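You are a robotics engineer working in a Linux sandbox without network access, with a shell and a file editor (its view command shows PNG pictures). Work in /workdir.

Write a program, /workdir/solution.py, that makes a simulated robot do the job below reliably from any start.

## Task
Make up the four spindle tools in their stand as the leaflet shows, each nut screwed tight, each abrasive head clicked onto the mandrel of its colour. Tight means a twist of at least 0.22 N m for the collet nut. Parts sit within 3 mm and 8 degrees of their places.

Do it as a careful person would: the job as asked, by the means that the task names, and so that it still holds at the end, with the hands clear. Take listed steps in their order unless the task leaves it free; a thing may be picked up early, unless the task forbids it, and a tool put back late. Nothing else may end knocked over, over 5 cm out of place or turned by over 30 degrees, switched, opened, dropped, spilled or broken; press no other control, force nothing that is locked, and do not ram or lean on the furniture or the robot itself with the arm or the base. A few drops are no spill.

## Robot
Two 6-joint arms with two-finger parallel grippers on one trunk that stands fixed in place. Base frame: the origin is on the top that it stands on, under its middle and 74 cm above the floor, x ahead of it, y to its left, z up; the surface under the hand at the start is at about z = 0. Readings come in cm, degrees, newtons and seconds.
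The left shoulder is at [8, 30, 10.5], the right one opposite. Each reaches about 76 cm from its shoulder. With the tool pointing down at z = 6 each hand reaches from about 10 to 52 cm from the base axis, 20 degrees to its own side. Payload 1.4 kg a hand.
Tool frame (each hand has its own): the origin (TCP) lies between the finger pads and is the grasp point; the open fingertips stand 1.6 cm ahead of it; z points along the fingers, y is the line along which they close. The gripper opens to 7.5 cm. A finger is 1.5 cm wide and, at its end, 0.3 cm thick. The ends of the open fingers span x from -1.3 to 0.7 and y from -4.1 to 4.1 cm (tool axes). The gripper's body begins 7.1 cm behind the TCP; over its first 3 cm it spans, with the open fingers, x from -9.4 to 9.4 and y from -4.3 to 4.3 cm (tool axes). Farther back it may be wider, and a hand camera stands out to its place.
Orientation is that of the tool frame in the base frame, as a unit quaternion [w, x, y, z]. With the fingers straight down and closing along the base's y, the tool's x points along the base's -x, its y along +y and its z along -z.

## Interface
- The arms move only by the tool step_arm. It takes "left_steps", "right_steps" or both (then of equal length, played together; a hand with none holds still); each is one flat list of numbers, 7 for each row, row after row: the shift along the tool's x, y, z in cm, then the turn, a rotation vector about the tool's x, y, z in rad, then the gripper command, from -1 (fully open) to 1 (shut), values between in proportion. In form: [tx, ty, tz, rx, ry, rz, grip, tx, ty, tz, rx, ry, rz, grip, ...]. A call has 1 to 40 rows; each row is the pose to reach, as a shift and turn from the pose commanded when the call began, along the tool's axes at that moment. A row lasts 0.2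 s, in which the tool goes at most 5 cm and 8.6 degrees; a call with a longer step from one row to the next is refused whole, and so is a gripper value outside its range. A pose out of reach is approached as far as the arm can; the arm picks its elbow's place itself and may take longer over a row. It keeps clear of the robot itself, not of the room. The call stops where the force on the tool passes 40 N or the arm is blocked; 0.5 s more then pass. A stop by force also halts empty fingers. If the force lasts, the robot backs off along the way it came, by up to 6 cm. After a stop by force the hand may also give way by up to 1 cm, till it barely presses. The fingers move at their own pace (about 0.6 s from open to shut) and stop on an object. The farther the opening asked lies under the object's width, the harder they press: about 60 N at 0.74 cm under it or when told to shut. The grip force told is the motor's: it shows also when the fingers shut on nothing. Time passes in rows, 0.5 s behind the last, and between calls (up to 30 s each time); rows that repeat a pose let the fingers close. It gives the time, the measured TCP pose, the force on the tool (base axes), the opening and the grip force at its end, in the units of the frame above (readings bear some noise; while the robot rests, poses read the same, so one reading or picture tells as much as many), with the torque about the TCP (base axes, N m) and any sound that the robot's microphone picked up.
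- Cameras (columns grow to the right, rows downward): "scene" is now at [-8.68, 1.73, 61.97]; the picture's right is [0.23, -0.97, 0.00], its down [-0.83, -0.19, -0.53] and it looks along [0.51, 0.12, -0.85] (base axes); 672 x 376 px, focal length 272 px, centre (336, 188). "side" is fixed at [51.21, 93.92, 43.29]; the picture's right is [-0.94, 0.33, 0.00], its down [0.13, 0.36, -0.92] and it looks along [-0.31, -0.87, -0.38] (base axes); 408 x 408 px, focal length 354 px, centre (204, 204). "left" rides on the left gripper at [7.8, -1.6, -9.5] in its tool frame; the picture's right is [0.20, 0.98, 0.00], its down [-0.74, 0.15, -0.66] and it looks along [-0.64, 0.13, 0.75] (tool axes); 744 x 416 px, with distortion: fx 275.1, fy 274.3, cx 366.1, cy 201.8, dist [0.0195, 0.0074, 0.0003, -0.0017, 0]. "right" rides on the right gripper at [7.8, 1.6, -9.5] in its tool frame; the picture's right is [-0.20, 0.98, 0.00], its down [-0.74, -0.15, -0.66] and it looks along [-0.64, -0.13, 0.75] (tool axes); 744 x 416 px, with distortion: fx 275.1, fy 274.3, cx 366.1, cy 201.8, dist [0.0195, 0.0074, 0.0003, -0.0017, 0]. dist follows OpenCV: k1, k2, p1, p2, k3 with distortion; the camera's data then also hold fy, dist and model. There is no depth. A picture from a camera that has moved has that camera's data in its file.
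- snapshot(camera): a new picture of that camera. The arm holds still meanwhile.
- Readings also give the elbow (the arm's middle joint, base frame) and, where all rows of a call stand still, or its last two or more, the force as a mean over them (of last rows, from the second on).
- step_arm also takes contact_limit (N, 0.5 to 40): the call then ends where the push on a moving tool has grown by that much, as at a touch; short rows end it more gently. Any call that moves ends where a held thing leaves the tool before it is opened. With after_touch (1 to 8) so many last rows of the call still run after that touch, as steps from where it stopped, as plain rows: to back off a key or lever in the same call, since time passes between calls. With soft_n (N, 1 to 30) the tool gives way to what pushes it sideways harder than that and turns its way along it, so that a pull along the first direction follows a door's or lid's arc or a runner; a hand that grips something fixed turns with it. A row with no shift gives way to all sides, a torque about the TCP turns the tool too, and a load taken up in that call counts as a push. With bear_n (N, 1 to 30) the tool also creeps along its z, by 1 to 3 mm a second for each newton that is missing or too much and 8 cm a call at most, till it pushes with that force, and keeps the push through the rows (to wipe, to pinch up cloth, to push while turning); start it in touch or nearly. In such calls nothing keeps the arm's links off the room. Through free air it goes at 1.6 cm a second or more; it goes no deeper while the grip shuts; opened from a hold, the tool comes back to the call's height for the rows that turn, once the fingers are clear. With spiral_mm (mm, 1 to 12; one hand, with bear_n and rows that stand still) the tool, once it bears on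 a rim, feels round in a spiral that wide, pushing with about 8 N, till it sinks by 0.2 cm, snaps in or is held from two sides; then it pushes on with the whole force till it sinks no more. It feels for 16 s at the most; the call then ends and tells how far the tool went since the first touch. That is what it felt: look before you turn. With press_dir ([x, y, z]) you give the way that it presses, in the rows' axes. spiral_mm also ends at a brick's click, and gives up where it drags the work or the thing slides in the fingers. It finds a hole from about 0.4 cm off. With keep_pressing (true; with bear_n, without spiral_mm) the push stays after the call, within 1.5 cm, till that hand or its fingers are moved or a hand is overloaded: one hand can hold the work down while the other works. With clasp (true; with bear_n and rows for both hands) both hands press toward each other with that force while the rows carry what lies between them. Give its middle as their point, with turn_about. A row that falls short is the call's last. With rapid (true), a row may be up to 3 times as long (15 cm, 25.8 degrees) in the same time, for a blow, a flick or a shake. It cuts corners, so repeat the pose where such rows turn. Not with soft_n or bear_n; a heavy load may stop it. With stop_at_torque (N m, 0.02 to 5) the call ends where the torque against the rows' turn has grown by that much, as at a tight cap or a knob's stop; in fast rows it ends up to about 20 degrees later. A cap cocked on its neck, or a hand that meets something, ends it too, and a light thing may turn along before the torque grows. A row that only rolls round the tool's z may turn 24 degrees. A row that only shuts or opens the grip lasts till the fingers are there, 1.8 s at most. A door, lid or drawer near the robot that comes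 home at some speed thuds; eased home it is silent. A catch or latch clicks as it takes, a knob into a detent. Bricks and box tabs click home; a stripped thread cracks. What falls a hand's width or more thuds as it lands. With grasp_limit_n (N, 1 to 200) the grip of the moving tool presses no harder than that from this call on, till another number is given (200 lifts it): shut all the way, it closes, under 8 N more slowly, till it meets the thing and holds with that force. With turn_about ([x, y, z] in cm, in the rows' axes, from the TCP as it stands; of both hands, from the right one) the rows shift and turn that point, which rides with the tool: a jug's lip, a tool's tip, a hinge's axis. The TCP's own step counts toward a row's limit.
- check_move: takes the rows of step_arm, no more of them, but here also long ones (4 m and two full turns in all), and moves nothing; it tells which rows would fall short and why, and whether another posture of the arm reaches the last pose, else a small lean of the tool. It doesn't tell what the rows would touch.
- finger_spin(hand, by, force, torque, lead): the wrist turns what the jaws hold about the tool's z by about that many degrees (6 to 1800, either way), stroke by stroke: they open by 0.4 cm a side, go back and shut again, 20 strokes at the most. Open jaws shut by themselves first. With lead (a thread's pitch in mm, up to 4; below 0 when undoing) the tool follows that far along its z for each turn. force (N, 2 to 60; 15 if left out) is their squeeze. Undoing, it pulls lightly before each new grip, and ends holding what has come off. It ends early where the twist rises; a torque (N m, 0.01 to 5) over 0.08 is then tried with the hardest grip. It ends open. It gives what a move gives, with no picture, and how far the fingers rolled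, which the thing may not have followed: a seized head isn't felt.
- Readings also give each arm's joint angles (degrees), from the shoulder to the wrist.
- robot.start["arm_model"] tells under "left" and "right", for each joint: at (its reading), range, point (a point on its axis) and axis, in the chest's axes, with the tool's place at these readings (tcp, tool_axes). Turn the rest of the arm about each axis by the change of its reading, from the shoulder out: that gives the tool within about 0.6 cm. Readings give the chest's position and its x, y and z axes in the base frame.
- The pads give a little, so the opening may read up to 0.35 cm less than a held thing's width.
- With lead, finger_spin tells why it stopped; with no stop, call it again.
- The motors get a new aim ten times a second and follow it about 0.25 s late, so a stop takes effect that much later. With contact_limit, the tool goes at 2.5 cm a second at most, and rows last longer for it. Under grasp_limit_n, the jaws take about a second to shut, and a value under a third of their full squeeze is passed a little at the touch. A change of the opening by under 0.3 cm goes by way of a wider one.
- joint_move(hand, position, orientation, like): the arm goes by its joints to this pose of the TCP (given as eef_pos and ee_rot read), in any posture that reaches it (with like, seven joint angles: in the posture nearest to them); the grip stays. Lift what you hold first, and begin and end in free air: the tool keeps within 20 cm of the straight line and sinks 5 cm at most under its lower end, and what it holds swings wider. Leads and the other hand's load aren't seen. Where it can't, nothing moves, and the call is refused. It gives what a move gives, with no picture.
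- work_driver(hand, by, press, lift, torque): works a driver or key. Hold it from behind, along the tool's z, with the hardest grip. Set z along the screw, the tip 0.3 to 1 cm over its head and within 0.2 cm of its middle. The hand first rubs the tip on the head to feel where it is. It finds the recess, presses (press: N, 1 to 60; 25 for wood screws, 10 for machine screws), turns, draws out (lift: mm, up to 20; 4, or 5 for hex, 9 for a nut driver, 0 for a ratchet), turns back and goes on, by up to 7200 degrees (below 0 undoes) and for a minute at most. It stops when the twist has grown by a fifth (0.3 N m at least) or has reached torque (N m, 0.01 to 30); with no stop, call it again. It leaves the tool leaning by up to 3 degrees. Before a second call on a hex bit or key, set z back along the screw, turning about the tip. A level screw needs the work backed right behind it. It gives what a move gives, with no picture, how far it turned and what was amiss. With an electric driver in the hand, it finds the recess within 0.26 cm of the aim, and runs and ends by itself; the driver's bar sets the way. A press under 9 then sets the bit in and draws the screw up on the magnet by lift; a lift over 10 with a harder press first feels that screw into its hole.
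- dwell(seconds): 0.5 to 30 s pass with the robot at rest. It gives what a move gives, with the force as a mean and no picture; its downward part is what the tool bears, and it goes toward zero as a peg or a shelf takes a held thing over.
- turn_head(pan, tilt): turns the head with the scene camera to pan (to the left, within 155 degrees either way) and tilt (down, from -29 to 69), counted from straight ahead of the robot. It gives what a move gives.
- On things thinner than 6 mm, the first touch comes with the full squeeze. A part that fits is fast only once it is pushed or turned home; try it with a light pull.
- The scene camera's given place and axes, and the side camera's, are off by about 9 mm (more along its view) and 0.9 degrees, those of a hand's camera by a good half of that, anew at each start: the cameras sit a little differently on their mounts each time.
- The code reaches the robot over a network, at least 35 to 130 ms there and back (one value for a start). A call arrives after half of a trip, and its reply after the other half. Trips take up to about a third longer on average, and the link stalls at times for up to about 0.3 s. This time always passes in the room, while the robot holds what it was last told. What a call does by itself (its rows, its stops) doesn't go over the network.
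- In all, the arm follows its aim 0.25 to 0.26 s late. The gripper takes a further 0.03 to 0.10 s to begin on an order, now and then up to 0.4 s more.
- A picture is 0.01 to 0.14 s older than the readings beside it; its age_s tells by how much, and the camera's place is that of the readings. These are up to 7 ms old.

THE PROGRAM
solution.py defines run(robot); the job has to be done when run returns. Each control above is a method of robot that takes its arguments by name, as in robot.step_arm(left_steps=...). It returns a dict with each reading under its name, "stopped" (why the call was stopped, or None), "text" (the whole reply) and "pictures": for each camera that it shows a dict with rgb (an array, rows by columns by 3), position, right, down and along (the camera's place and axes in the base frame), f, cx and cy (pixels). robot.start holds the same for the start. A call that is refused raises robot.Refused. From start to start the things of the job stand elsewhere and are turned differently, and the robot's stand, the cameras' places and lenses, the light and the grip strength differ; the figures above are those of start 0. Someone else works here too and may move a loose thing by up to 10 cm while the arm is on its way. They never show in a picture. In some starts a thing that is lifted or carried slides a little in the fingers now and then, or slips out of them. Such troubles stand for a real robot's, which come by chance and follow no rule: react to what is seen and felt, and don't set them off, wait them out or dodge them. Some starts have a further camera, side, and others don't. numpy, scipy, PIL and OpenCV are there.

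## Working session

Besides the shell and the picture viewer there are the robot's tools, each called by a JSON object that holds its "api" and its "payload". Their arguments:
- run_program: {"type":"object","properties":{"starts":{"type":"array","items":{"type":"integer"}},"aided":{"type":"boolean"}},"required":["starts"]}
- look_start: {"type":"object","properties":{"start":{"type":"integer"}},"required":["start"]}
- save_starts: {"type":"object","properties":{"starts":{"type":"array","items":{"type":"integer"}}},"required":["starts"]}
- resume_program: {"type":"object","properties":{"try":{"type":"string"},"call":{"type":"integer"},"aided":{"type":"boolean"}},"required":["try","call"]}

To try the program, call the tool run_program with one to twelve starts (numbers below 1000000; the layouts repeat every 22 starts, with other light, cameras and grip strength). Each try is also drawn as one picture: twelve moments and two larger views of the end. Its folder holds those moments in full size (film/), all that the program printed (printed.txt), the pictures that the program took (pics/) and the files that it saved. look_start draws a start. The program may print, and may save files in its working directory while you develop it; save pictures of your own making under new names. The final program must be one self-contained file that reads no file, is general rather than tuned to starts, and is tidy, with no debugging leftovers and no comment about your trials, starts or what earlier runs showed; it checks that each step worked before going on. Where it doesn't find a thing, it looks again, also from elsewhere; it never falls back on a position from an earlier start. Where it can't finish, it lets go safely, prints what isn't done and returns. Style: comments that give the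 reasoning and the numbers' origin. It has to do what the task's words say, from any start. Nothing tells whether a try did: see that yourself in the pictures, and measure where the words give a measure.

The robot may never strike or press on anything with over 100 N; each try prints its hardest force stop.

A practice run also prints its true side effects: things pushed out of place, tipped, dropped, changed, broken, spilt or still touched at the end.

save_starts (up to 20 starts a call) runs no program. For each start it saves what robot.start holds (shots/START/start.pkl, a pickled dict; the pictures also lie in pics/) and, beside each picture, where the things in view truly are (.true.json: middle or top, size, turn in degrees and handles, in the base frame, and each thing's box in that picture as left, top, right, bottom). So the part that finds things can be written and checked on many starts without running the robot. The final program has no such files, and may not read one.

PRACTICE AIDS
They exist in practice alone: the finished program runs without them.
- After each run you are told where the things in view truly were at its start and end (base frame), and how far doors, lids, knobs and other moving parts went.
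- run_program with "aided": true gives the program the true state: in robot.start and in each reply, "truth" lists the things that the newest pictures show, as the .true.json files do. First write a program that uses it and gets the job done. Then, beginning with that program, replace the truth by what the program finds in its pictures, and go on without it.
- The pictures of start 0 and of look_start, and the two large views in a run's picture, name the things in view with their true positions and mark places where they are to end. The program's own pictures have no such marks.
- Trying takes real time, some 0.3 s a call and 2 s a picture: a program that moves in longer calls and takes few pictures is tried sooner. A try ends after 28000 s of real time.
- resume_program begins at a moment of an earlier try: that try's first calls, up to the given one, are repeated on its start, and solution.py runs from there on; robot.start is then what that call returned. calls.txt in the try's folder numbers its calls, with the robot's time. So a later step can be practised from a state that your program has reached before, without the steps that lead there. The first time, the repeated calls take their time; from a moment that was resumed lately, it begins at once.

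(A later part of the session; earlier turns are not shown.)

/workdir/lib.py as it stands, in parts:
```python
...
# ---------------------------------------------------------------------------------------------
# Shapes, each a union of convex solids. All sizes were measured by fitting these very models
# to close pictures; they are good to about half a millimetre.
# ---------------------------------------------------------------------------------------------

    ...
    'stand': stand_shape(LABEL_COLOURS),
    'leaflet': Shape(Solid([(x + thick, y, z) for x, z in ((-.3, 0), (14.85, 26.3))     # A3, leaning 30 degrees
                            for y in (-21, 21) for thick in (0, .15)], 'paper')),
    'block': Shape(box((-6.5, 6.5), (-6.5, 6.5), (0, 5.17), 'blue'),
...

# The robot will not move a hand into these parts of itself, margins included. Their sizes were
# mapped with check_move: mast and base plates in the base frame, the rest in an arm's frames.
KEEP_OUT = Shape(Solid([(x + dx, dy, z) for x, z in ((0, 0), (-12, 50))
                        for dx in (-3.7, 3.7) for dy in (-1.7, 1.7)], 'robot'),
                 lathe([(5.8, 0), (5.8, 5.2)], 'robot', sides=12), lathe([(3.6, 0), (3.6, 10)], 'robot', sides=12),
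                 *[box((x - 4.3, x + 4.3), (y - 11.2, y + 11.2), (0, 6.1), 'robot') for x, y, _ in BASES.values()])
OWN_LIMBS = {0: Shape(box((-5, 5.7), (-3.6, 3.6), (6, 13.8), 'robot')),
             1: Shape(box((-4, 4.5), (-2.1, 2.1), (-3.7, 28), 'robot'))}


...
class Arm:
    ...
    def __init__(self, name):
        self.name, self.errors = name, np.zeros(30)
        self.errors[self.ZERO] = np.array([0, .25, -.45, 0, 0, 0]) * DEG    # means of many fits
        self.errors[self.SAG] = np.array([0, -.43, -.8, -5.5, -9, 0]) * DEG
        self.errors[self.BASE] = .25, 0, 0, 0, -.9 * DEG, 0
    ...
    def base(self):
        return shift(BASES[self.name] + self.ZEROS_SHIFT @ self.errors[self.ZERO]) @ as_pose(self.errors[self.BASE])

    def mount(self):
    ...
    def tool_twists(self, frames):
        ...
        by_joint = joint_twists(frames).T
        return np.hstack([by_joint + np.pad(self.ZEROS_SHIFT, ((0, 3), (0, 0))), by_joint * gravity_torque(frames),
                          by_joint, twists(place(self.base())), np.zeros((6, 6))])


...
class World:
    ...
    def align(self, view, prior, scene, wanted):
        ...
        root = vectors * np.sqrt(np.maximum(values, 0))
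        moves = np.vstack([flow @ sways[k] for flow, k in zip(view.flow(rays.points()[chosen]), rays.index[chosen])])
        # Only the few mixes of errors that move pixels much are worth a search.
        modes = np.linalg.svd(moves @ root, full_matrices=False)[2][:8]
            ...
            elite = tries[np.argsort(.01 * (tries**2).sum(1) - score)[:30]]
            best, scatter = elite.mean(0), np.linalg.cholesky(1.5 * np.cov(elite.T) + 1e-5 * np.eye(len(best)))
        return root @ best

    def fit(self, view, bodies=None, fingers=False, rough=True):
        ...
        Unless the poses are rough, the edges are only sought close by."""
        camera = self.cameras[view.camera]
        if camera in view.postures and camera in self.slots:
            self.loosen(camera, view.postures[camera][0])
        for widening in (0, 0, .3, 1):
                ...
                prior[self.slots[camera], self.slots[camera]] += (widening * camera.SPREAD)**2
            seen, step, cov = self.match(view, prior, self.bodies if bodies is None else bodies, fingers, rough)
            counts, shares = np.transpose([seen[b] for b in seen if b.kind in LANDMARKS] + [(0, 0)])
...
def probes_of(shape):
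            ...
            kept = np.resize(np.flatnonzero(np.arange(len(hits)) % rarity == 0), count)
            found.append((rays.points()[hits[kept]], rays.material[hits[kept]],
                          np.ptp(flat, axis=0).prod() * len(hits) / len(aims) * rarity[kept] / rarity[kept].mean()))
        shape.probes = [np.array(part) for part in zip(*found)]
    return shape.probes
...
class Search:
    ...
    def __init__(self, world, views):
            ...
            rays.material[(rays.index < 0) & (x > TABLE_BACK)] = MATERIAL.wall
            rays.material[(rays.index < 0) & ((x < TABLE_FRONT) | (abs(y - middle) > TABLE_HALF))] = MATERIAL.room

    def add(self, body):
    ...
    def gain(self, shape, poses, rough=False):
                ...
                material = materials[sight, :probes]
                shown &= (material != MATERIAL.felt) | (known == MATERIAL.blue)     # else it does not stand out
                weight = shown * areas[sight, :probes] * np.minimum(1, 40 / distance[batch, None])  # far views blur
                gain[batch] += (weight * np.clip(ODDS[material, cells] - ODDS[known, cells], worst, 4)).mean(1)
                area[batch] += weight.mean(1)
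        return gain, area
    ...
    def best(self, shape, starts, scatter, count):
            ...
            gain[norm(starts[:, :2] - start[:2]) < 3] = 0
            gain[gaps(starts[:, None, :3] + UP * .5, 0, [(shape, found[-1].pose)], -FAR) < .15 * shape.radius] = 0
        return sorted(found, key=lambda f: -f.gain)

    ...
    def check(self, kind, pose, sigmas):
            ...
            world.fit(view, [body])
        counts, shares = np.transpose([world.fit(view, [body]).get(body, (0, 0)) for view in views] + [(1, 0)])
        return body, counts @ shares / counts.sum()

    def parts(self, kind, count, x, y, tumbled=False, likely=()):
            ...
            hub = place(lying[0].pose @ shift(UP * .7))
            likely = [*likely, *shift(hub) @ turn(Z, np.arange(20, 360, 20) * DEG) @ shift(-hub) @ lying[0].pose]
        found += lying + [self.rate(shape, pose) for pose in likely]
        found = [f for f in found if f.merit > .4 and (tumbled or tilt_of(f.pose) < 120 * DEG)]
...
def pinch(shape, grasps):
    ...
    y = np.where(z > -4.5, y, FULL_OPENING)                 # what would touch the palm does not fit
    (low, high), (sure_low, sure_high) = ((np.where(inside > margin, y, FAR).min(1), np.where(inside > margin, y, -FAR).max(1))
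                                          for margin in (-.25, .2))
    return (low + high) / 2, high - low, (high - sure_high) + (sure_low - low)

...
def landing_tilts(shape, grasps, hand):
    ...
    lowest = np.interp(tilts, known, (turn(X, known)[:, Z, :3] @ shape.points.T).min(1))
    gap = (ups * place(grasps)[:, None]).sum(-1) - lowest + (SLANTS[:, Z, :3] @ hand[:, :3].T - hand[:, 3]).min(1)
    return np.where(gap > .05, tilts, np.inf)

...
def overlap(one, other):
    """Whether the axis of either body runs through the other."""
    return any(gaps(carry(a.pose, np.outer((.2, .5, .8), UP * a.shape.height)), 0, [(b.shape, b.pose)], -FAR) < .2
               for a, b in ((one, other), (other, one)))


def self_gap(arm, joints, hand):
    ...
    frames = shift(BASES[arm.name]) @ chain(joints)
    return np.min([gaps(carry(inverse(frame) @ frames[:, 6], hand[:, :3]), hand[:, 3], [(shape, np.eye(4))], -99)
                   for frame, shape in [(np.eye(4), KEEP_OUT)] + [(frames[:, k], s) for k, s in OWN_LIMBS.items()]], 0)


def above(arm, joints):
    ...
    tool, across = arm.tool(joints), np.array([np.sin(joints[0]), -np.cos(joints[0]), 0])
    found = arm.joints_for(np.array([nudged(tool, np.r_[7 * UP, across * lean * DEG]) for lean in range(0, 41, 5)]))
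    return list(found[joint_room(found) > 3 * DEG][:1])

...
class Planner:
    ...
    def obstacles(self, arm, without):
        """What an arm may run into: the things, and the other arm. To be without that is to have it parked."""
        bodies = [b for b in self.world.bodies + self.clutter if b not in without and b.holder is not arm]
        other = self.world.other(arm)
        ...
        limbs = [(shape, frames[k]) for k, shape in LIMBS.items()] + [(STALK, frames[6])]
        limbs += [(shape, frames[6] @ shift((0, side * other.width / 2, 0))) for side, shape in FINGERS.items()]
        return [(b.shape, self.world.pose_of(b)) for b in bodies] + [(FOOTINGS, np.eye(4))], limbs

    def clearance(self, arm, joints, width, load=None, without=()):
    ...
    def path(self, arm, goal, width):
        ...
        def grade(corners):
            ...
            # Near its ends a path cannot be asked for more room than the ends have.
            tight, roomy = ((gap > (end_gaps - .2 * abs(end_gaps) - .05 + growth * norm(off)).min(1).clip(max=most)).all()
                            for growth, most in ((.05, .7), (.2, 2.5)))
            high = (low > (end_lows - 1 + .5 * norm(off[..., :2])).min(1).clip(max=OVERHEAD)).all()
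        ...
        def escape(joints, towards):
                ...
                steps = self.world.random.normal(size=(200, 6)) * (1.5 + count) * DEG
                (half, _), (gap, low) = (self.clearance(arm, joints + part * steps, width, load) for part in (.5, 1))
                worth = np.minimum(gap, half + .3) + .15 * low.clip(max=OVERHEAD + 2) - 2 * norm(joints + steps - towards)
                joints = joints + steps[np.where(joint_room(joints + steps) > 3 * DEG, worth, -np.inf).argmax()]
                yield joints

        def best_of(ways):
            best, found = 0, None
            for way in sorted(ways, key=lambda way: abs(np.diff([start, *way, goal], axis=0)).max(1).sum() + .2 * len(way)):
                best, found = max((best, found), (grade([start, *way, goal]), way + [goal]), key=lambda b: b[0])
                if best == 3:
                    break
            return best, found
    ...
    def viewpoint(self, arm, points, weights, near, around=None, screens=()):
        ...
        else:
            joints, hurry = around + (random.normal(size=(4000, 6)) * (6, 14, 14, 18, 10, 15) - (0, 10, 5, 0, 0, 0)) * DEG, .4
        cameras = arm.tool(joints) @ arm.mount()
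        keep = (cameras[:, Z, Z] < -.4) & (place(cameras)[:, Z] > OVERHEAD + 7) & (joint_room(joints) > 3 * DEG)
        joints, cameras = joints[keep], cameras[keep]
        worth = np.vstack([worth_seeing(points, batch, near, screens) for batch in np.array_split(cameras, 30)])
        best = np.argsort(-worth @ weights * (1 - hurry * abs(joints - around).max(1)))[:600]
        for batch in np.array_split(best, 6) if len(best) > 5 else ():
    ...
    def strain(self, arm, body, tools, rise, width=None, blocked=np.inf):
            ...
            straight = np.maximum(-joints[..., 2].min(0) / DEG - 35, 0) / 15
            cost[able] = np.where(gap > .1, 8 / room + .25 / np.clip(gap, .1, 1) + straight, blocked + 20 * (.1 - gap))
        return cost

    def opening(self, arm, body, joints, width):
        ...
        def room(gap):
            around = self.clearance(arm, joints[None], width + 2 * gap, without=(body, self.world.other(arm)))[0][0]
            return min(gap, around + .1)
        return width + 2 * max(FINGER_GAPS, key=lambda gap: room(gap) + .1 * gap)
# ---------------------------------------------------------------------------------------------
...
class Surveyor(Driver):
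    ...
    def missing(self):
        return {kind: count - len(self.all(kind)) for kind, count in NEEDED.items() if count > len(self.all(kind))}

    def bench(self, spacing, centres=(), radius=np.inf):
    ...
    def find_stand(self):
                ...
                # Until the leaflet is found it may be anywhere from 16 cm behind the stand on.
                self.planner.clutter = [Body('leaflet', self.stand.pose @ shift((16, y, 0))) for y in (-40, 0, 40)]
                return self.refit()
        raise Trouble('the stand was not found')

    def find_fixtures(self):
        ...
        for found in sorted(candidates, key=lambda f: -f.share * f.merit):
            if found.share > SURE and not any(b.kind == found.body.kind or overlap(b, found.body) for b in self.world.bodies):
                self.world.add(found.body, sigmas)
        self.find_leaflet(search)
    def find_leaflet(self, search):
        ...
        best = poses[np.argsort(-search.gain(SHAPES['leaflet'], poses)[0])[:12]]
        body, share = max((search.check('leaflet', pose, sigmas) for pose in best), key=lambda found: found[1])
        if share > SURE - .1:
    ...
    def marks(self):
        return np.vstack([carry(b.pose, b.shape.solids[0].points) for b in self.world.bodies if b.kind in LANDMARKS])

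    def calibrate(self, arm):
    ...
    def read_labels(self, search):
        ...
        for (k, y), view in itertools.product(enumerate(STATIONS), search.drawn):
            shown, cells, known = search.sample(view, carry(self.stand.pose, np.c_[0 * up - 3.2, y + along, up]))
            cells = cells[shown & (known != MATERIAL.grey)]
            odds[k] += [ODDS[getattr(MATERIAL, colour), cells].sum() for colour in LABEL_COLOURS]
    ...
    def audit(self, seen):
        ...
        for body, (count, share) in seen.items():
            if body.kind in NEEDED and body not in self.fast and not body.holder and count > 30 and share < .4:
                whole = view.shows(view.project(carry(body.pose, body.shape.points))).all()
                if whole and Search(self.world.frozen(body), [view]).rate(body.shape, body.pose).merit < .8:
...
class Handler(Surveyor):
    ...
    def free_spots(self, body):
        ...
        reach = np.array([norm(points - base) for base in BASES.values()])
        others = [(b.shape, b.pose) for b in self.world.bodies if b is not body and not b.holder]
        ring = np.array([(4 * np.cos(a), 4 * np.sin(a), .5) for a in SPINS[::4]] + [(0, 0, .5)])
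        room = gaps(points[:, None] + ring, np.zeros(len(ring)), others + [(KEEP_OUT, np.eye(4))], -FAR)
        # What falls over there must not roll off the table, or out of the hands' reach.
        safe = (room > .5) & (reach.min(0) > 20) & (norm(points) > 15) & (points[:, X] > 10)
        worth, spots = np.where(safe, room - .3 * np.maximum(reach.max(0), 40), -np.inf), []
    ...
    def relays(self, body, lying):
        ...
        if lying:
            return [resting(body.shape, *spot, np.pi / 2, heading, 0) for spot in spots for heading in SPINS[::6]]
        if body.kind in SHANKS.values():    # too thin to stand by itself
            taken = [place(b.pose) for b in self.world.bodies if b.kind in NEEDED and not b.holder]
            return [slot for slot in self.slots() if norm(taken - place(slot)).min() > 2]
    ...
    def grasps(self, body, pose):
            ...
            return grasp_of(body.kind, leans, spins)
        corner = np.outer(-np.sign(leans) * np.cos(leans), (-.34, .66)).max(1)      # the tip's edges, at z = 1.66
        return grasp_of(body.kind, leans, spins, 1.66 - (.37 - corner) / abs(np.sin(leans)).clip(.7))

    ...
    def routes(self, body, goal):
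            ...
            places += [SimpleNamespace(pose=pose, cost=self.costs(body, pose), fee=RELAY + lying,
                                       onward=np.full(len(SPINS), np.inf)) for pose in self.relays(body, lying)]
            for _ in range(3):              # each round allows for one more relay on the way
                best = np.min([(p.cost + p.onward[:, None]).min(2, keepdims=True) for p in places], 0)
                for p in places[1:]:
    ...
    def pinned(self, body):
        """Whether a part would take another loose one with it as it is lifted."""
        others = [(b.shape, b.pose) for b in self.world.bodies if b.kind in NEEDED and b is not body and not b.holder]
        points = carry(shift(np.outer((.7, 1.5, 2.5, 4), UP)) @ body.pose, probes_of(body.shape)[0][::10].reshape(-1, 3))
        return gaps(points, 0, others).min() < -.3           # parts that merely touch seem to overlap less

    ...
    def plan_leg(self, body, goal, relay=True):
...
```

```bash
cd /workdir; cat > tmp/wrap.py <<'E'
from sub import sub
b,c,d,e,f,g,h,i,j=['src/'+n+'.py' for n in ('b_models','c_pictures','d_world','e_search','f_planning','g_motion','h_survey','i_handling','j_job')]
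sub(b,'''    'leaflet': Shape(Solid([(x + thick, y, z) for x, z in ((-.3, 0), (14.85, 26.3))     # A3, leaning 30 degrees
''','''    'leaflet': Shape(Solid([(x + thick, y, z) for x, z in ((-.3, 0), (14.85, 26.3))     # A3, leaning back
''')
sub(b,'''                 lathe([(5.8, 0), (5.8, 5.2)], 'robot', sides=12), lathe([(3.6, 0), (3.6, 10)], 'robot', sides=12),
                 *[box((x - 4.3, x + 4.3), (y - 11.2, y + 11.2), (0, 6.1), 'robot') for x, y, _ in BASES.values()])
''','''                 lathe([(5.8, 0), (5.8, 5.2)], 'robot', sides=12),
                 lathe([(3.6, 0), (3.6, 10)], 'robot', sides=12),
                 *[box((x - 4.3, x + 4.3), (y - 11.2, y + 11.2), (0, 6.1), 'robot')
                   for x, y, _ in BASES.values()])
''')
sub(b,'''# The robot will not move a hand into these parts of itself, margins included. Their sizes were
# mapped with check_move: mast and base plates in the base frame, the rest in an arm's frames.
''','''# The robot will not move a hand into these parts of itself. The sizes include its margins, as
# check_move gives them: mast and base plates in the base frame, the rest in an arm's frames.
''')
sub(b,'''# Shapes, each a union of convex solids. All sizes were measured by fitting these very models
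# to close pictures; they are good to about half a millimetre.
''','''# Shapes, each a union of convex solids. The sizes are measured on close pictures of the parts,
# and are good to about half a millimetre.
''')
sub(d,'''        self.errors[self.ZERO] = np.array([0, .25, -.45, 0, 0, 0]) * DEG    # means of many fits
''','''        # The filter starts from the errors that this make of arm has on average, as measured.
        self.errors[self.ZERO] = np.array([0, .25, -.45, 0, 0, 0]) * DEG
''')
sub(d,'''        return shift(BASES[self.name] + self.ZEROS_SHIFT @ self.errors[self.ZERO]) @ as_pose(self.errors[self.BASE])
''','''        origin = BASES[self.name] + self.ZEROS_SHIFT @ self.errors[self.ZERO]
        return shift(origin) @ as_pose(self.errors[self.BASE])
''')
sub(d,'''        return np.hstack([by_joint + np.pad(self.ZEROS_SHIFT, ((0, 3), (0, 0))), by_joint * gravity_torque(frames),
                          by_joint, twists(place(self.base())), np.zeros((6, 6))])
''','''        by_zero = by_joint + np.pad(self.ZEROS_SHIFT, ((0, 3), (0, 0)))
        return np.hstack([by_zero, by_joint * gravity_torque(frames), by_joint,
                          twists(place(self.base())), np.zeros((6, 6))])
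''')
sub(d,'''        moves = np.vstack([flow @ sways[k] for flow, k in zip(view.flow(rays.points()[chosen]), rays.index[chosen])])
''','''        flows = view.flow(rays.points()[chosen])
        moves = np.vstack([flow @ sways[k] for flow, k in zip(flows, rays.index[chosen])])
''')
sub(d,'''            best, scatter = elite.mean(0), np.linalg.cholesky(1.5 * np.cov(elite.T) + 1e-5 * np.eye(len(best)))
''','''            best = elite.mean(0)
            scatter = np.linalg.cholesky(1.5 * np.cov(elite.T) + 1e-5 * np.eye(len(best)))
''')
sub(d,'''        camera = self.cameras[view.camera]
        if camera in view.postures and camera in self.slots:
''','''        camera, bodies = self.cameras[view.camera], self.bodies if bodies is None else bodies
        if camera in view.postures and camera in self.slots:
''')
sub(d,'''self.match(view, prior, self.bodies if bodies is None else bodies, fingers, rough)''','''self.match(view, prior, bodies, fingers, rough)''')
sub(e,'''            found.append((rays.points()[hits[kept]], rays.material[hits[kept]],
                          np.ptp(flat, axis=0).prod() * len(hits) / len(aims) * rarity[kept] / rarity[kept].mean()))
''','''            area = np.ptp(flat, axis=0).prod() * len(hits) / len(aims)
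            found.append((rays.points()[hits[kept]], rays.material[hits[kept]],
                          area * rarity[kept] / rarity[kept].mean()))
''')
sub(e,'''            rays.material[(rays.index < 0) & ((x < TABLE_FRONT) | (abs(y - middle) > TABLE_HALF))] = MATERIAL.room
''','''            beyond = (x < TABLE_FRONT) | (abs(y - middle) > TABLE_HALF)
            rays.material[(rays.index < 0) & beyond] = MATERIAL.room
''')
sub(e,'''                shown &= (material != MATERIAL.felt) | (known == MATERIAL.blue)     # else it does not stand out
                weight = shown * areas[sight, :probes] * np.minimum(1, 40 / distance[batch, None])  # far views blur
                gain[batch] += (weight * np.clip(ODDS[material, cells] - ODDS[known, cells], worst, 4)).mean(1)
''','''                # Felt stands out against blue only, and far views blur.
                shown &= (material != MATERIAL.felt) | (known == MATERIAL.blue)
                weight = shown * areas[sight, :probes] * np.minimum(1, 40 / distance[batch, None])
                odds = np.clip(ODDS[material, cells] - ODDS[known, cells], worst, 4)
                gain[batch] += (weight * odds).mean(1)
''')
sub(e,'''            gain[gaps(starts[:, None, :3] + UP * .5, 0, [(shape, found[-1].pose)], -FAR) < .15 * shape.radius] = 0
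''','''            apart = gaps(starts[:, None, :3] + UP * .5, 0, [(shape, found[-1].pose)], -FAR)
            gain[apart < .15 * shape.radius] = 0
''')
sub(e,'''        counts, shares = np.transpose([world.fit(view, [body]).get(body, (0, 0)) for view in views] + [(1, 0)])
''','''        fits = [world.fit(view, [body]).get(body, (0, 0)) for view in views]
        counts, shares = np.transpose(fits + [(1, 0)])
''')
sub(e,'''            likely = [*likely, *shift(hub) @ turn(Z, np.arange(20, 360, 20) * DEG) @ shift(-hub) @ lying[0].pose]
''','''            swings = shift(hub) @ turn(Z, np.arange(20, 360, 20) * DEG) @ shift(-hub)
            likely = [*likely, *swings @ lying[0].pose]
''')
sub(f,'''    (low, high), (sure_low, sure_high) = ((np.where(inside > margin, y, FAR).min(1), np.where(inside > margin, y, -FAR).max(1))
                                          for margin in (-.25, .2))
''','''    low, sure_low = (np.where(inside > margin, y, FAR).min(1) for margin in (-.25, .2))
    high, sure_high = (np.where(inside > margin, y, -FAR).max(1) for margin in (-.25, .2))
''')
sub(f,'''    gap = (ups * place(grasps)[:, None]).sum(-1) - lowest + (SLANTS[:, Z, :3] @ hand[:, :3].T - hand[:, 3]).min(1)
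''','''    hand_lowest = (SLANTS[:, Z, :3] @ hand[:, :3].T - hand[:, 3]).min(1)
    gap = (ups * place(grasps)[:, None]).sum(-1) - lowest + hand_lowest
''')
sub(f,'''    return any(gaps(carry(a.pose, np.outer((.2, .5, .8), UP * a.shape.height)), 0, [(b.shape, b.pose)], -FAR) < .2
               for a, b in ((one, other), (other, one)))
''','''    def runs_through(a, b):
        axis = carry(a.pose, np.outer((.2, .5, .8), UP * a.shape.height))
        return gaps(axis, 0, [(b.shape, b.pose)], -FAR) < .2
    return runs_through(one, other) or runs_through(other, one)
''')
sub(f,'''    return np.min([gaps(carry(inverse(frame) @ frames[:, 6], hand[:, :3]), hand[:, 3], [(shape, np.eye(4))], -99)
                   for frame, shape in [(np.eye(4), KEEP_OUT)] + [(frames[:, k], s) for k, s in OWN_LIMBS.items()]], 0)
''','''    found = []
    for frame, shape in [(np.eye(4), KEEP_OUT)] + [(frames[:, k], s) for k, s in OWN_LIMBS.items()]:
        centres = carry(inverse(frame) @ frames[:, 6], hand[:, :3])
        found.append(gaps(centres, hand[:, 3], [(shape, np.eye(4))], -99))
    return np.min(found, 0)
''')
sub(f,'''    found = arm.joints_for(np.array([nudged(tool, np.r_[7 * UP, across * lean * DEG]) for lean in range(0, 41, 5)]))
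''','''    tools = [nudged(tool, np.r_[7 * UP, across * lean * DEG]) for lean in range(0, 41, 5)]
    found = arm.joints_for(np.array(tools))
''')
sub(f,'''        """What an arm may run into: the things, and the other arm. To be without that is to have it parked."""
''','''        """What an arm may run into: the things, and the other arm. A plan without the other arm
        takes it to be parked."""
''')
sub(f,'''        limbs += [(shape, frames[6] @ shift((0, side * other.width / 2, 0))) for side, shape in FINGERS.items()]
''','''        limbs += [(shape, frames[6] @ shift((0, side * other.width / 2, 0)))
                  for side, shape in FINGERS.items()]
''')
sub(f,'''            tight, roomy = ((gap > (end_gaps - .2 * abs(end_gaps) - .05 + growth * norm(off)).min(1).clip(max=most)).all()
''','''            least = end_gaps - .2 * abs(end_gaps) - .05
            tight, roomy = ((gap > (least + growth * norm(off)).min(1).clip(max=most)).all()
''')
sub(f,'''                (half, _), (gap, low) = (self.clearance(arm, joints + part * steps, width, load) for part in (.5, 1))
                worth = np.minimum(gap, half + .3) + .15 * low.clip(max=OVERHEAD + 2) - 2 * norm(joints + steps - towards)
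                joints = joints + steps[np.where(joint_room(joints + steps) > 3 * DEG, worth, -np.inf).argmax()]
                yield joints

        def best_of(ways):
            best, found = 0, None
            for way in sorted(ways, key=lambda way: abs(np.diff([start, *way, goal], axis=0)).max(1).sum() + .2 * len(way)):
                best, found = max((best, found), (grade([start, *way, goal]), way + [goal]), key=lambda b: b[0])
                if best == 3:
''','''                ends = joints + steps
                half, _ = self.clearance(arm, joints + steps / 2, width, load)
                gap, low = self.clearance(arm, ends, width, load)
                room = np.minimum(gap, half + .3) + .15 * low.clip(max=OVERHEAD + 2)
                worth = np.where(joint_room(ends) > 3 * DEG, room - 2 * norm(ends - towards), -np.inf)
                joints = ends[worth.argmax()]
                yield joints

        def length(way):
            return abs(np.diff([start, *way, goal], axis=0)).max(1).sum() + .2 * len(way)

        def best_of(ways):
            best, found = 0, None
            for way in sorted(ways, key=length):
                graded = grade([start, *way, goal])
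                if graded > best:
                    best, found = graded, way + [goal]
                if best == 3:
''')
sub(f,'''            joints, hurry = around + (random.normal(size=(4000, 6)) * (6, 14, 14, 18, 10, 15) - (0, 10, 5, 0, 0, 0)) * DEG, .4
''','''            steps = random.normal(size=(4000, 6)) * (6, 14, 14, 18, 10, 15) - (0, 10, 5, 0, 0, 0)
            joints, hurry = around + steps * DEG, .4
''')
sub(f,'''        keep = (cameras[:, Z, Z] < -.4) & (place(cameras)[:, Z] > OVERHEAD + 7) & (joint_room(joints) > 3 * DEG)
''','''        keep = (cameras[:, Z, Z] < -.4) & (place(cameras)[:, Z] > OVERHEAD + 7)
        keep &= joint_room(joints) > 3 * DEG
''')
sub(f,'''        worth = np.vstack([worth_seeing(points, batch, near, screens) for batch in np.array_split(cameras, 30)])
''','''        worth = np.vstack([worth_seeing(points, some, near, screens) for some in np.array_split(cameras, 30)])
''')
sub(f,'''            cost[able] = np.where(gap > .1, 8 / room + .25 / np.clip(gap, .1, 1) + straight, blocked + 20 * (.1 - gap))
''','''            free = 8 / room + .25 / np.clip(gap, .1, 1) + straight
            cost[able] = np.where(gap > .1, free, blocked + 20 * (.1 - gap))
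''')
sub(f,'''            around = self.clearance(arm, joints[None], width + 2 * gap, without=(body, self.world.other(arm)))[0][0]
            return min(gap, around + .1)
''','''            without = (body, self.world.other(arm))
            around = self.clearance(arm, joints[None], width + 2 * gap, without=without)[0][0]
            return min(gap, around + .1)
''')
sub(h,'''        return {kind: count - len(self.all(kind)) for kind, count in NEEDED.items() if count > len(self.all(kind))}
''','''        lacking = {kind: count - len(self.all(kind)) for kind, count in NEEDED.items()}
        return {kind: count for kind, count in lacking.items() if count > 0}
''')
sub(h,'''                self.planner.clutter = [Body('leaflet', self.stand.pose @ shift((16, y, 0))) for y in (-40, 0, 40)]
''','''                self.planner.clutter = [Body('leaflet', self.stand.pose @ shift((16, y, 0)))
                                        for y in (-40, 0, 40)]
''')
sub(h,'''            if found.share > SURE and not any(b.kind == found.body.kind or overlap(b, found.body) for b in self.world.bodies):
''','''            taken = any(b.kind == found.body.kind or overlap(b, found.body) for b in self.world.bodies)
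            if found.share > SURE and not taken:
''')
sub(h,'''for pose in best), key=lambda found: found[1])''','''for pose in best), key=lambda fit: fit[1])''')
sub(h,'''        return np.vstack([carry(b.pose, b.shape.solids[0].points) for b in self.world.bodies if b.kind in LANDMARKS])
''','''        """The corners of the fixtures."""
        return np.vstack([carry(b.pose, b.shape.solids[0].points)
                          for b in self.world.bodies if b.kind in LANDMARKS])
''')
sub(h,'''            shown, cells, known = search.sample(view, carry(self.stand.pose, np.c_[0 * up - 3.2, y + along, up]))
''','''            label = carry(self.stand.pose, np.c_[0 * up - 3.2, y + along, up])
            shown, cells, known = search.sample(view, label)
''')
sub(h,'''            if body.kind in NEEDED and body not in self.fast and not body.holder and count > 30 and share < .4:
''','''            loose = body.kind in NEEDED and body not in self.fast and not body.holder
            if loose and count > 30 and share < .4:
''')
sub(i,'''            return [resting(body.shape, *spot, np.pi / 2, heading, 0) for spot in spots for heading in SPINS[::6]]
''','''            return [resting(body.shape, *spot, np.pi / 2, heading, 0)
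                    for spot in spots for heading in SPINS[::6]]
''')
sub(i,'''        corner = np.outer(-np.sign(leans) * np.cos(leans), (-.34, .66)).max(1)      # the tip's edges, at z = 1.66
''','''        edges = (-.34, .66)                 # of the fingertip, which is at z = 1.66
        corner = np.outer(-np.sign(leans) * np.cos(leans), edges).max(1)
''')
sub(i,'''                                       onward=np.full(len(SPINS), np.inf)) for pose in self.relays(body, lying)]
''','''                                       onward=np.full(len(SPINS), np.inf))
                       for pose in self.relays(body, lying)]
''')
sub(i,'''        others = [(b.shape, b.pose) for b in self.world.bodies if b.kind in NEEDED and b is not body and not b.holder]
        points = carry(shift(np.outer((.7, 1.5, 2.5, 4), UP)) @ body.pose, probes_of(body.shape)[0][::10].reshape(-1, 3))
''','''        others = [(b.shape, b.pose) for b in self.world.bodies
                  if b.kind in NEEDED and b is not body and not b.holder]
        lifted = shift(np.outer((.7, 1.5, 2.5, 4), UP)) @ body.pose
        points = carry(lifted, probes_of(body.shape)[0][::10].reshape(-1, 3))
''')
sub(i,'''            total, to = min(((here + p.cost + p.onward[:, None], p) for p in places), key=lambda plan: plan[0].min())
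''','''            plans = ((here + p.cost + p.onward[:, None], p) for p in places)
            total, to = min(plans, key=lambda plan: plan[0].min())
''')
sub(i,'''                grasps = inverse(body.pose) @ tools @ turn(Y, pitch) @ turn(X, roll) @ DOWN @ shift(np.c_[x, 0 * x, z])
''','''                tools = tools @ turn(Y, pitch) @ turn(X, roll) @ DOWN @ shift(np.c_[x, 0 * x, z])
                grasps = inverse(body.pose) @ tools
''')
sub(i,'''                    vars(leg).update(arm=arm, grasp=grasps[k], width=widths[k], square=False, last=False, cost=cost[k])
                rows = (np.repeat(rows[best], 80, 0) + scatter * (high - low) * random.normal(size=(800, 6))).clip(low, high)
''','''                    leg.arm, leg.grasp, leg.width, leg.cost = arm, grasps[k], widths[k], cost[k]
                    leg.square = leg.last = False
                steps = scatter * (high - low) * random.normal(size=(800, 6))
                rows = (np.repeat(rows[best], 80, 0) + steps).clip(low, high)
''')
sub(i,'''        ring = body.middle() + np.array([(r * np.cos(a), r * np.sin(a), 0) for r in (2, 8) for a in SPINS[::3]])
''','''        ring = body.middle() + [(r * np.cos(a), r * np.sin(a), 0) for r in (2, 8) for a in SPINS[::3]]
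''')
sub(i,'''            if change > 1 or (change > .3 and np.isinf(self.planner.strain(leg.arm, body, tool[None], rise, leg.width))):
''','''            blocked = np.isinf(self.planner.strain(leg.arm, body, tool[None], rise, leg.width))
            if change > 1 or (change > .3 and blocked):
''')
sub(i,'''            opening = self.planner.opening(leg.arm, body, leg.arm.joints_for(body.pose @ leg.grasp), leg.width)
''','''            joints = leg.arm.joints_for(body.pose @ leg.grasp)
            opening = self.planner.opening(leg.arm, body, joints, leg.width)
''')
sub(i,'''            stopped = self.slide(leg.arm, backed_off(tool, .3), .8, contact_limit=2 * TOUCH) or self.settle(leg.arm, tool)
            if stopped or norm(place(leg.arm.tool() - tool)) > .6:
''','''            stopped = self.slide(leg.arm, backed_off(tool, .3), .8, contact_limit=2 * TOUCH)
            if stopped or self.settle(leg.arm, tool) or norm(place(leg.arm.tool() - tool)) > .6:
''')
sub(i,'''        options += [option(shift(spot) @ lying, 30 + off[slant]) for spot in self.free_spots(body) if len(slant)]
''','''        if len(slant):
            options += [option(shift(spot) @ lying, 30 + off[slant]) for spot in self.free_spots(body)]
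''')
sub(i,'''            way = np.isfinite(cost) and self.planner.path(arm, arm.joints_for(backed_off(pose @ grasp, rise)), arm.width)
''','''            joints = arm.joints_for(backed_off(pose @ grasp, rise))
            way = np.isfinite(cost) and self.planner.path(arm, joints, arm.width)
''')
sub(j,'''        points = station.mouth(CHUCK) + np.array([(x, y, z) for x, y, z in zip(*grid((-3, 3), (-3, 3), (0, 6, 12)))])
''','''        points = station.mouth(CHUCK) + np.transpose(grid((-3, 3), (-3, 3), (0, 6, 12)))
''')
sub(j,'''                best = max(best, (count - 2 * cost[run].max() - 2 * lean, arm, grasps[run]), key=lambda b: b[0])
''','''                worth = count - 2 * cost[run].max() - 2 * lean
                if worth > best[0]:
                    best = worth, arm, grasps[run]
''')
sub(j,'''                fine = np.array([np.interp(np.arange(0, len(joints) - 1, .3), range(len(joints)), q) for q in joints.T]).T
''','''                marks = np.arange(0, len(joints) - 1, .3)       # 3 degrees apart
                fine = np.transpose([np.interp(marks, range(len(joints)), q) for q in joints.T])
''')
sub(j,'''        return super().homes(kind) + [s.seat(len(s.parts)) for s in self.stations if s.kinds[len(s.parts):][:1] == [kind]]
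''','''        waiting = [s for s in self.stations if s.lacking()[:1] == [kind]]
        return super().homes(kind) + [s.seat(len(s.parts)) for s in waiting]
''')
sub(j,'''    def seat(self, level):
''','''    def lacking(self):
        return self.kinds[len(self.parts):]

    def seat(self, level):
''')
sub(j,'''        return sorted((body for body in self.all(kind) if body not in self.fast), key=lambda body: -body.middle()[Y])
''','''        return sorted((b for b in self.all(kind) if b not in self.fast), key=lambda b: -b.middle()[Y])
''')
sub(j,'''            parts, wanting = self.loose(kind), [station for station in stations if station.kinds[level] == kind]
            for body, station in itertools.product(parts, wanting):
                if norm((body.middle() - station.mouth(CHUCK))[:2]) < 3.6 and body.middle()[Z] > STAND_TOP - 1:
                    if body in parts and station in wanting:
                        pairs.insert(0, (wanting.pop(wanting.index(station)), parts.pop(parts.index(body))))
''','''            parts, wanting = self.loose(kind), [s for s in stations if s.kinds[level] == kind]
            for body, station in itertools.product(parts, wanting):
                off = body.middle() - station.mouth(CHUCK)
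                if norm(off[:2]) < 3.6 and off[Z] > -1 and body in parts and station in wanting:
                    pairs.insert(0, (wanting.pop(wanting.index(station)), parts.pop(parts.index(body))))
''')
sub(j,'''        waiting = [s for s in self.stations if len(s.parts) == level < len(s.kinds) and (s.tight or level < HEAD)]
        fallen = [(s, body) for s in waiting for body in self.loose(s.kinds[level]) if level < HEAD and s.holds(body)]
''','''        waiting = [s for s in self.stations
                   if len(s.parts) == level and s.lacking() and (s.tight or level < HEAD)]
        fallen = [(s, b) for s in waiting for b in self.loose(s.kinds[level]) if level < HEAD and s.holds(b)]
''')
sub(j,'''            tool, left = station.kinds[-1 if len(station.kinds) > HEAD else SHANK], station.kinds[len(station.parts):]
            if left:
                print(f'Not done: the {tool} tool still lacks its {", ".join(left)}.')
''','''            tool = station.kinds[HEAD if len(station.kinds) > HEAD else SHANK]
            if station.lacking():
                print(f'Not done: the {tool} tool still lacks its {", ".join(station.lacking())}.')
''')
E
python tmp/wrap.py; ./build.sh; awk 'length>110' lib.py; wc -l lib.py; grep -n -i 'trial\|start [0-9]\|run [0-9]\|earlier\|tries\b.*#\|debug' lib.py | head; cat sim.py | head -50
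```

```text
2482 lib.py
"""Offline planning simulator: perfect tracking and perception."""
from rep import *
import time,traceback,lib
class Fail(BaseException): pass
class Sim(Job):
    def start(s):
        s.reply={'stopped':None,'text':'','left_torque':[0,0,1],'right_torque':[0,0,1]}; s.notes=[]; s.t=0; s.legs=[]; s.robot=SimpleNamespace(Refused=KeyboardInterrupt)
        s.stations=[Station(s.stand,y,c) for y,c in zip(STATIONS,LABEL_COLOURS)]; return s
    def rows(s,arm,joints,**o):
        q=np.array(joints); s.t+=.2*len(q)+.8; arm.joints=q[-1]
        if not arm.load and s.opening[arm]>0: arm.width=s.opening[arm]
        g=self_gap(arm,q,hand_balls(arm,arm.width)).min()
        if g<-.3: s.notes.append(f'SELF {g:.1f}')
        if 'bear_n' in o: s.heard='snap'
        return 'torque' if 'stop_at_torque' in o else None
    def grip(s,arm,opening,**o):
        s.opening[arm]=opening; s.t+=1.3
        if opening==0:
            arm.width=GRIPS['nut'].width if sys._getframe(1).f_code.co_name=='screw' else s.leg.width
        else: arm.width=opening
        return arm.width
    def examine(s,arm,body,*a,**k): s.t+=1; return .9
    def look(s,*a,**k): return {}
    def restock(s,*a,**k): pass
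    def start_afresh(s,level): raise Fail
    def mount(s,station,leg):
        b=leg.body; s.legs.append(f"{b.kind[:3]}{leg.arm.name[0].upper()}{np.arctan2(*(-inverse(leg.grasp)[[X,Z],Z]))/DEG:.0f}{'' if leg.square else '~%.0f'%(np.arcsin(abs(leg.grasp[Z,Y]))/DEG)}:{leg.cost:.0f}")
        s.leg=leg; return Job.mount(s,station,leg)
    def set_down(s,arm,pose):
        s.legs[-1]=s.legs[-1].replace(':','>(%.0f,%.0f,%.0f)t%.0f:'%(*place(pose),tilt_of(pose)/DEG)); Job.set_down(s,arm,pose)
        b=s.leg.body; t=tilt_of(b.pose)/DEG
        if t>9 and b.kind not in SHANKS.values() and b.kind!='chuck':   # topples
            t2={'collet':0 if t<25 else 77 if t<80 else 90 if t<140 else 180,'nut':0 if t<55 else 90 if t<115 else 180,'flap wheel':0 if t<22 else 51 if t<68 else 90 if t<120 else 180,
                'felt bob':0 if t<20 else 68 if t<72 else 90 if t<110 else 118,'disc pad':0 if t<24 else 57 if t<106 else 180}[b.kind]
            if abs(t2-t)>2:
                h=np.arctan2(b.pose[Y,Z],b.pose[X,Z]); m=b.middle(); b.pose=resting(b.shape,m[0],m[1],carry(b.pose,b.shape.points)[:,Z].min().clip(0),t2*DEG,h,h); s.legs[-1]+=f'!{t2}'
    def plan_strokes(s,nut):
        r=Job.plan_strokes(s,nut); s.legs.append(f'S{len(r[1])}'); return r
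def load(n): j=ck(f'tmp/lay/{n}.ck'); j.__class__=Sim; return j.start()
def quiet(j):
    lib.print=lambda *a:j.notes.append(a[0].replace('Trying again: ','')) if not j.notes or j.notes[-1]!=a[0].replace('Trying again: ','') else None
if __name__=='__main__':
    lib.MOST_MOVES=14
    for n in map(int,sys.argv[1:]):
        j=load(n); quiet(j); t=time.process_time()
        try: j.finish()
        except Fail: pass
        print(n,[len(s.parts) for s in j.stations],f'cpu{time.process_time()-t:.0f}',' '.join(l for l in j.legs if '>' in l or (':' in l and (int(l.split(':')[1])>4 or not 0<int(l[4:].split(':')[0])<40))),[l for l in j.legs if l[0]=='S'],j.notes[:6],flush=True)
```

```bash
cd /workdir; python - <<'E'
from sub import sub
sub('src/a_geometry.py','''import copy
import itertools
''','''"""Makes up the four spindle tools in their stand, in the order that the leaflet shows.

The arms' readings are off by degrees, and the fits of the parts leave about a millimetre. So the
program keeps a model of the bench and of both arms, and fits it to every picture it takes:

  1. Both hand cameras survey the bench, learning their arms' errors from the fixtures.
  2. Each part is looked at again, taken with a grasp that also suits its seat (or put down and
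     taken anew), looked at in the fingers, lowered by feel, and looked at in its place.
  3. Each nut is turned down until the wrist's torque says that it is tight; each head is pushed
     until it is heard to snap.

A step that fails raises Trouble. The hands are then emptied, whatever is missing is searched for,
and the step is planned again. What cannot be done is printed at the end.
"""

import copy
import itertools
''')
E
./go.sh; export OMP_NUM_THREADS=1; (python sim.py 0 1 2 3 4 5 6 7 8 9 10 > tmp/s1.txt 2>&1 & python sim.py 11 12 13 14 15 16 17 18 19 20 21 > tmp/s2.txt 2>&1; wait); cat tmp/s1.txt tmp/s2.txt | cut -c1-220; python replay.py 029_start25 110
```

```text
0 [4, 5, 5, 5] cpu21 chuL-87~0>(34,44,7)t90:13 chuL52:3 ['S13', 'S13', 'S13', 'S13'] []
1 [4, 5, 5, 5] cpu25 chuL40:2 chuR44:2 colL52:3 colL-65~61>(32,13,1)t90:17 colL68:4 nutR-12:4 ['S13', 'S13', 'S13', 'S12'] []
2 [4, 5, 5, 5] cpu14 colL-20:4 felR-4>(15,0,0)t0:6 ['S13', 'S13', 'S13', 'S13'] []
3 [4, 5, 5, 5] cpu18 chuL-92~9>(38,36,7)t90:13 chuL52:3 ['S13', 'S13', 'S13', 'S13'] []
4 [4, 5, 5, 5] cpu8 nutL44:4 nutR44:4 ['S13', 'S13', 'S13', 'S13'] []
5 [4, 5, 5, 5] cpu7 chuL52:3 ['S13', 'S13', 'S13', 'S13'] []
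6 [4, 5, 5, 5] cpu9 rouR40:2 ['S13', 'S13', 'S13', 'S13'] []
7 [4, 5, 5, 5] cpu12 chuL52:2 colR40:2 colL56:4 flaR0>(23,-5,0)t0:6 ['S13', 'S13', 'S13', 'S13'] []
8 [4, 5, 5, 5] cpu10 colL44:3 nutL-12:4 nutL48:5 felR36:7 ['S13', 'S13', 'S13', 'S13'] []
9 [4, 5, 5, 5] cpu21 chuL52:3 chuL88>(31,40,5)t0:8 nutL40:3 ['S12', 'S13', 'S13', 'S13'] ['no free path for the left arm.']
10 [4, 5, 5, 5] cpu16 colL-26~9>(41,6,0)t0:14 ['S13', 'S13', 'S13', 'S13'] []
11 [4, 5, 5, 5] cpu11 chuR48:2 ['S13', 'S13', 'S13', 'S13'] []
12 [4, 5, 5, 5] cpu38 colL171~87>(38,50,6)t90:13 colL-28:4 disR32:5 flaR108>(12,-9,2)t90:12 flaL-40>(13,-8,0)t0:7 ['S13', 'S13', 'S13', 'S13'] []
13 [4, 5, 5, 5] cpu7 nutR44:4 ['S13', 'S13', 'S13', 'S13'] []
14 [4, 5, 5, 5] cpu46 colR31~18:14 colR13~22>(13,8,0)t0:15 disL44>(13,-8,0)t0:7 ['S13', 'S13', 'S12', 'S12'] ['no free path for the right arm.']
15 [4, 5, 5, 5] cpu11  ['S13', 'S13', 'S13', 'S13'] []
16 [4, 5, 5, 5] cpu13 chuR40:1 nutR40:4 felR48>(13,8,0)t0:6 ['S12', 'S13', 'S13', 'S12'] []
17 [4, 5, 5, 5] cpu6 nutL44:3 ['S13', 'S13', 'S13', 'S13'] []
18 [4, 5, 5, 5] cpu10 felR16>(15,1,0)t0:5 ['S12', 'S13', 'S13', 'S13'] []
19 [4, 5, 5, 5] cpu17 chuR-48>(15,-2,0)t0:7 nutR48:4 nutR-20:4 nutR-4>(15,0,0)t0:8 ['S13', 'S12', 'S12', 'S13'] []
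20 [4, 5, 5, 5] cpu7 rouR40:2 ['S13', 'S13', 'S13', 'S13'] []
21 [4, 5, 5, 5] cpu6  ['S13', 'S12', 'S13', 'S13'] []
replayed
```

```bash
cd /workdir; ./go.sh; tail -3 solution.py; cp -r src tmp/src_032
```

```text
    print(f'calls {spy.n} cpu={time.process_time():.0f} rss={resource.getrusage(0).ru_maxrss//1000}',len(TROUBLES),'troubles',TROUBLES[:5])
import glob
RESUME=SURVEY=None
```

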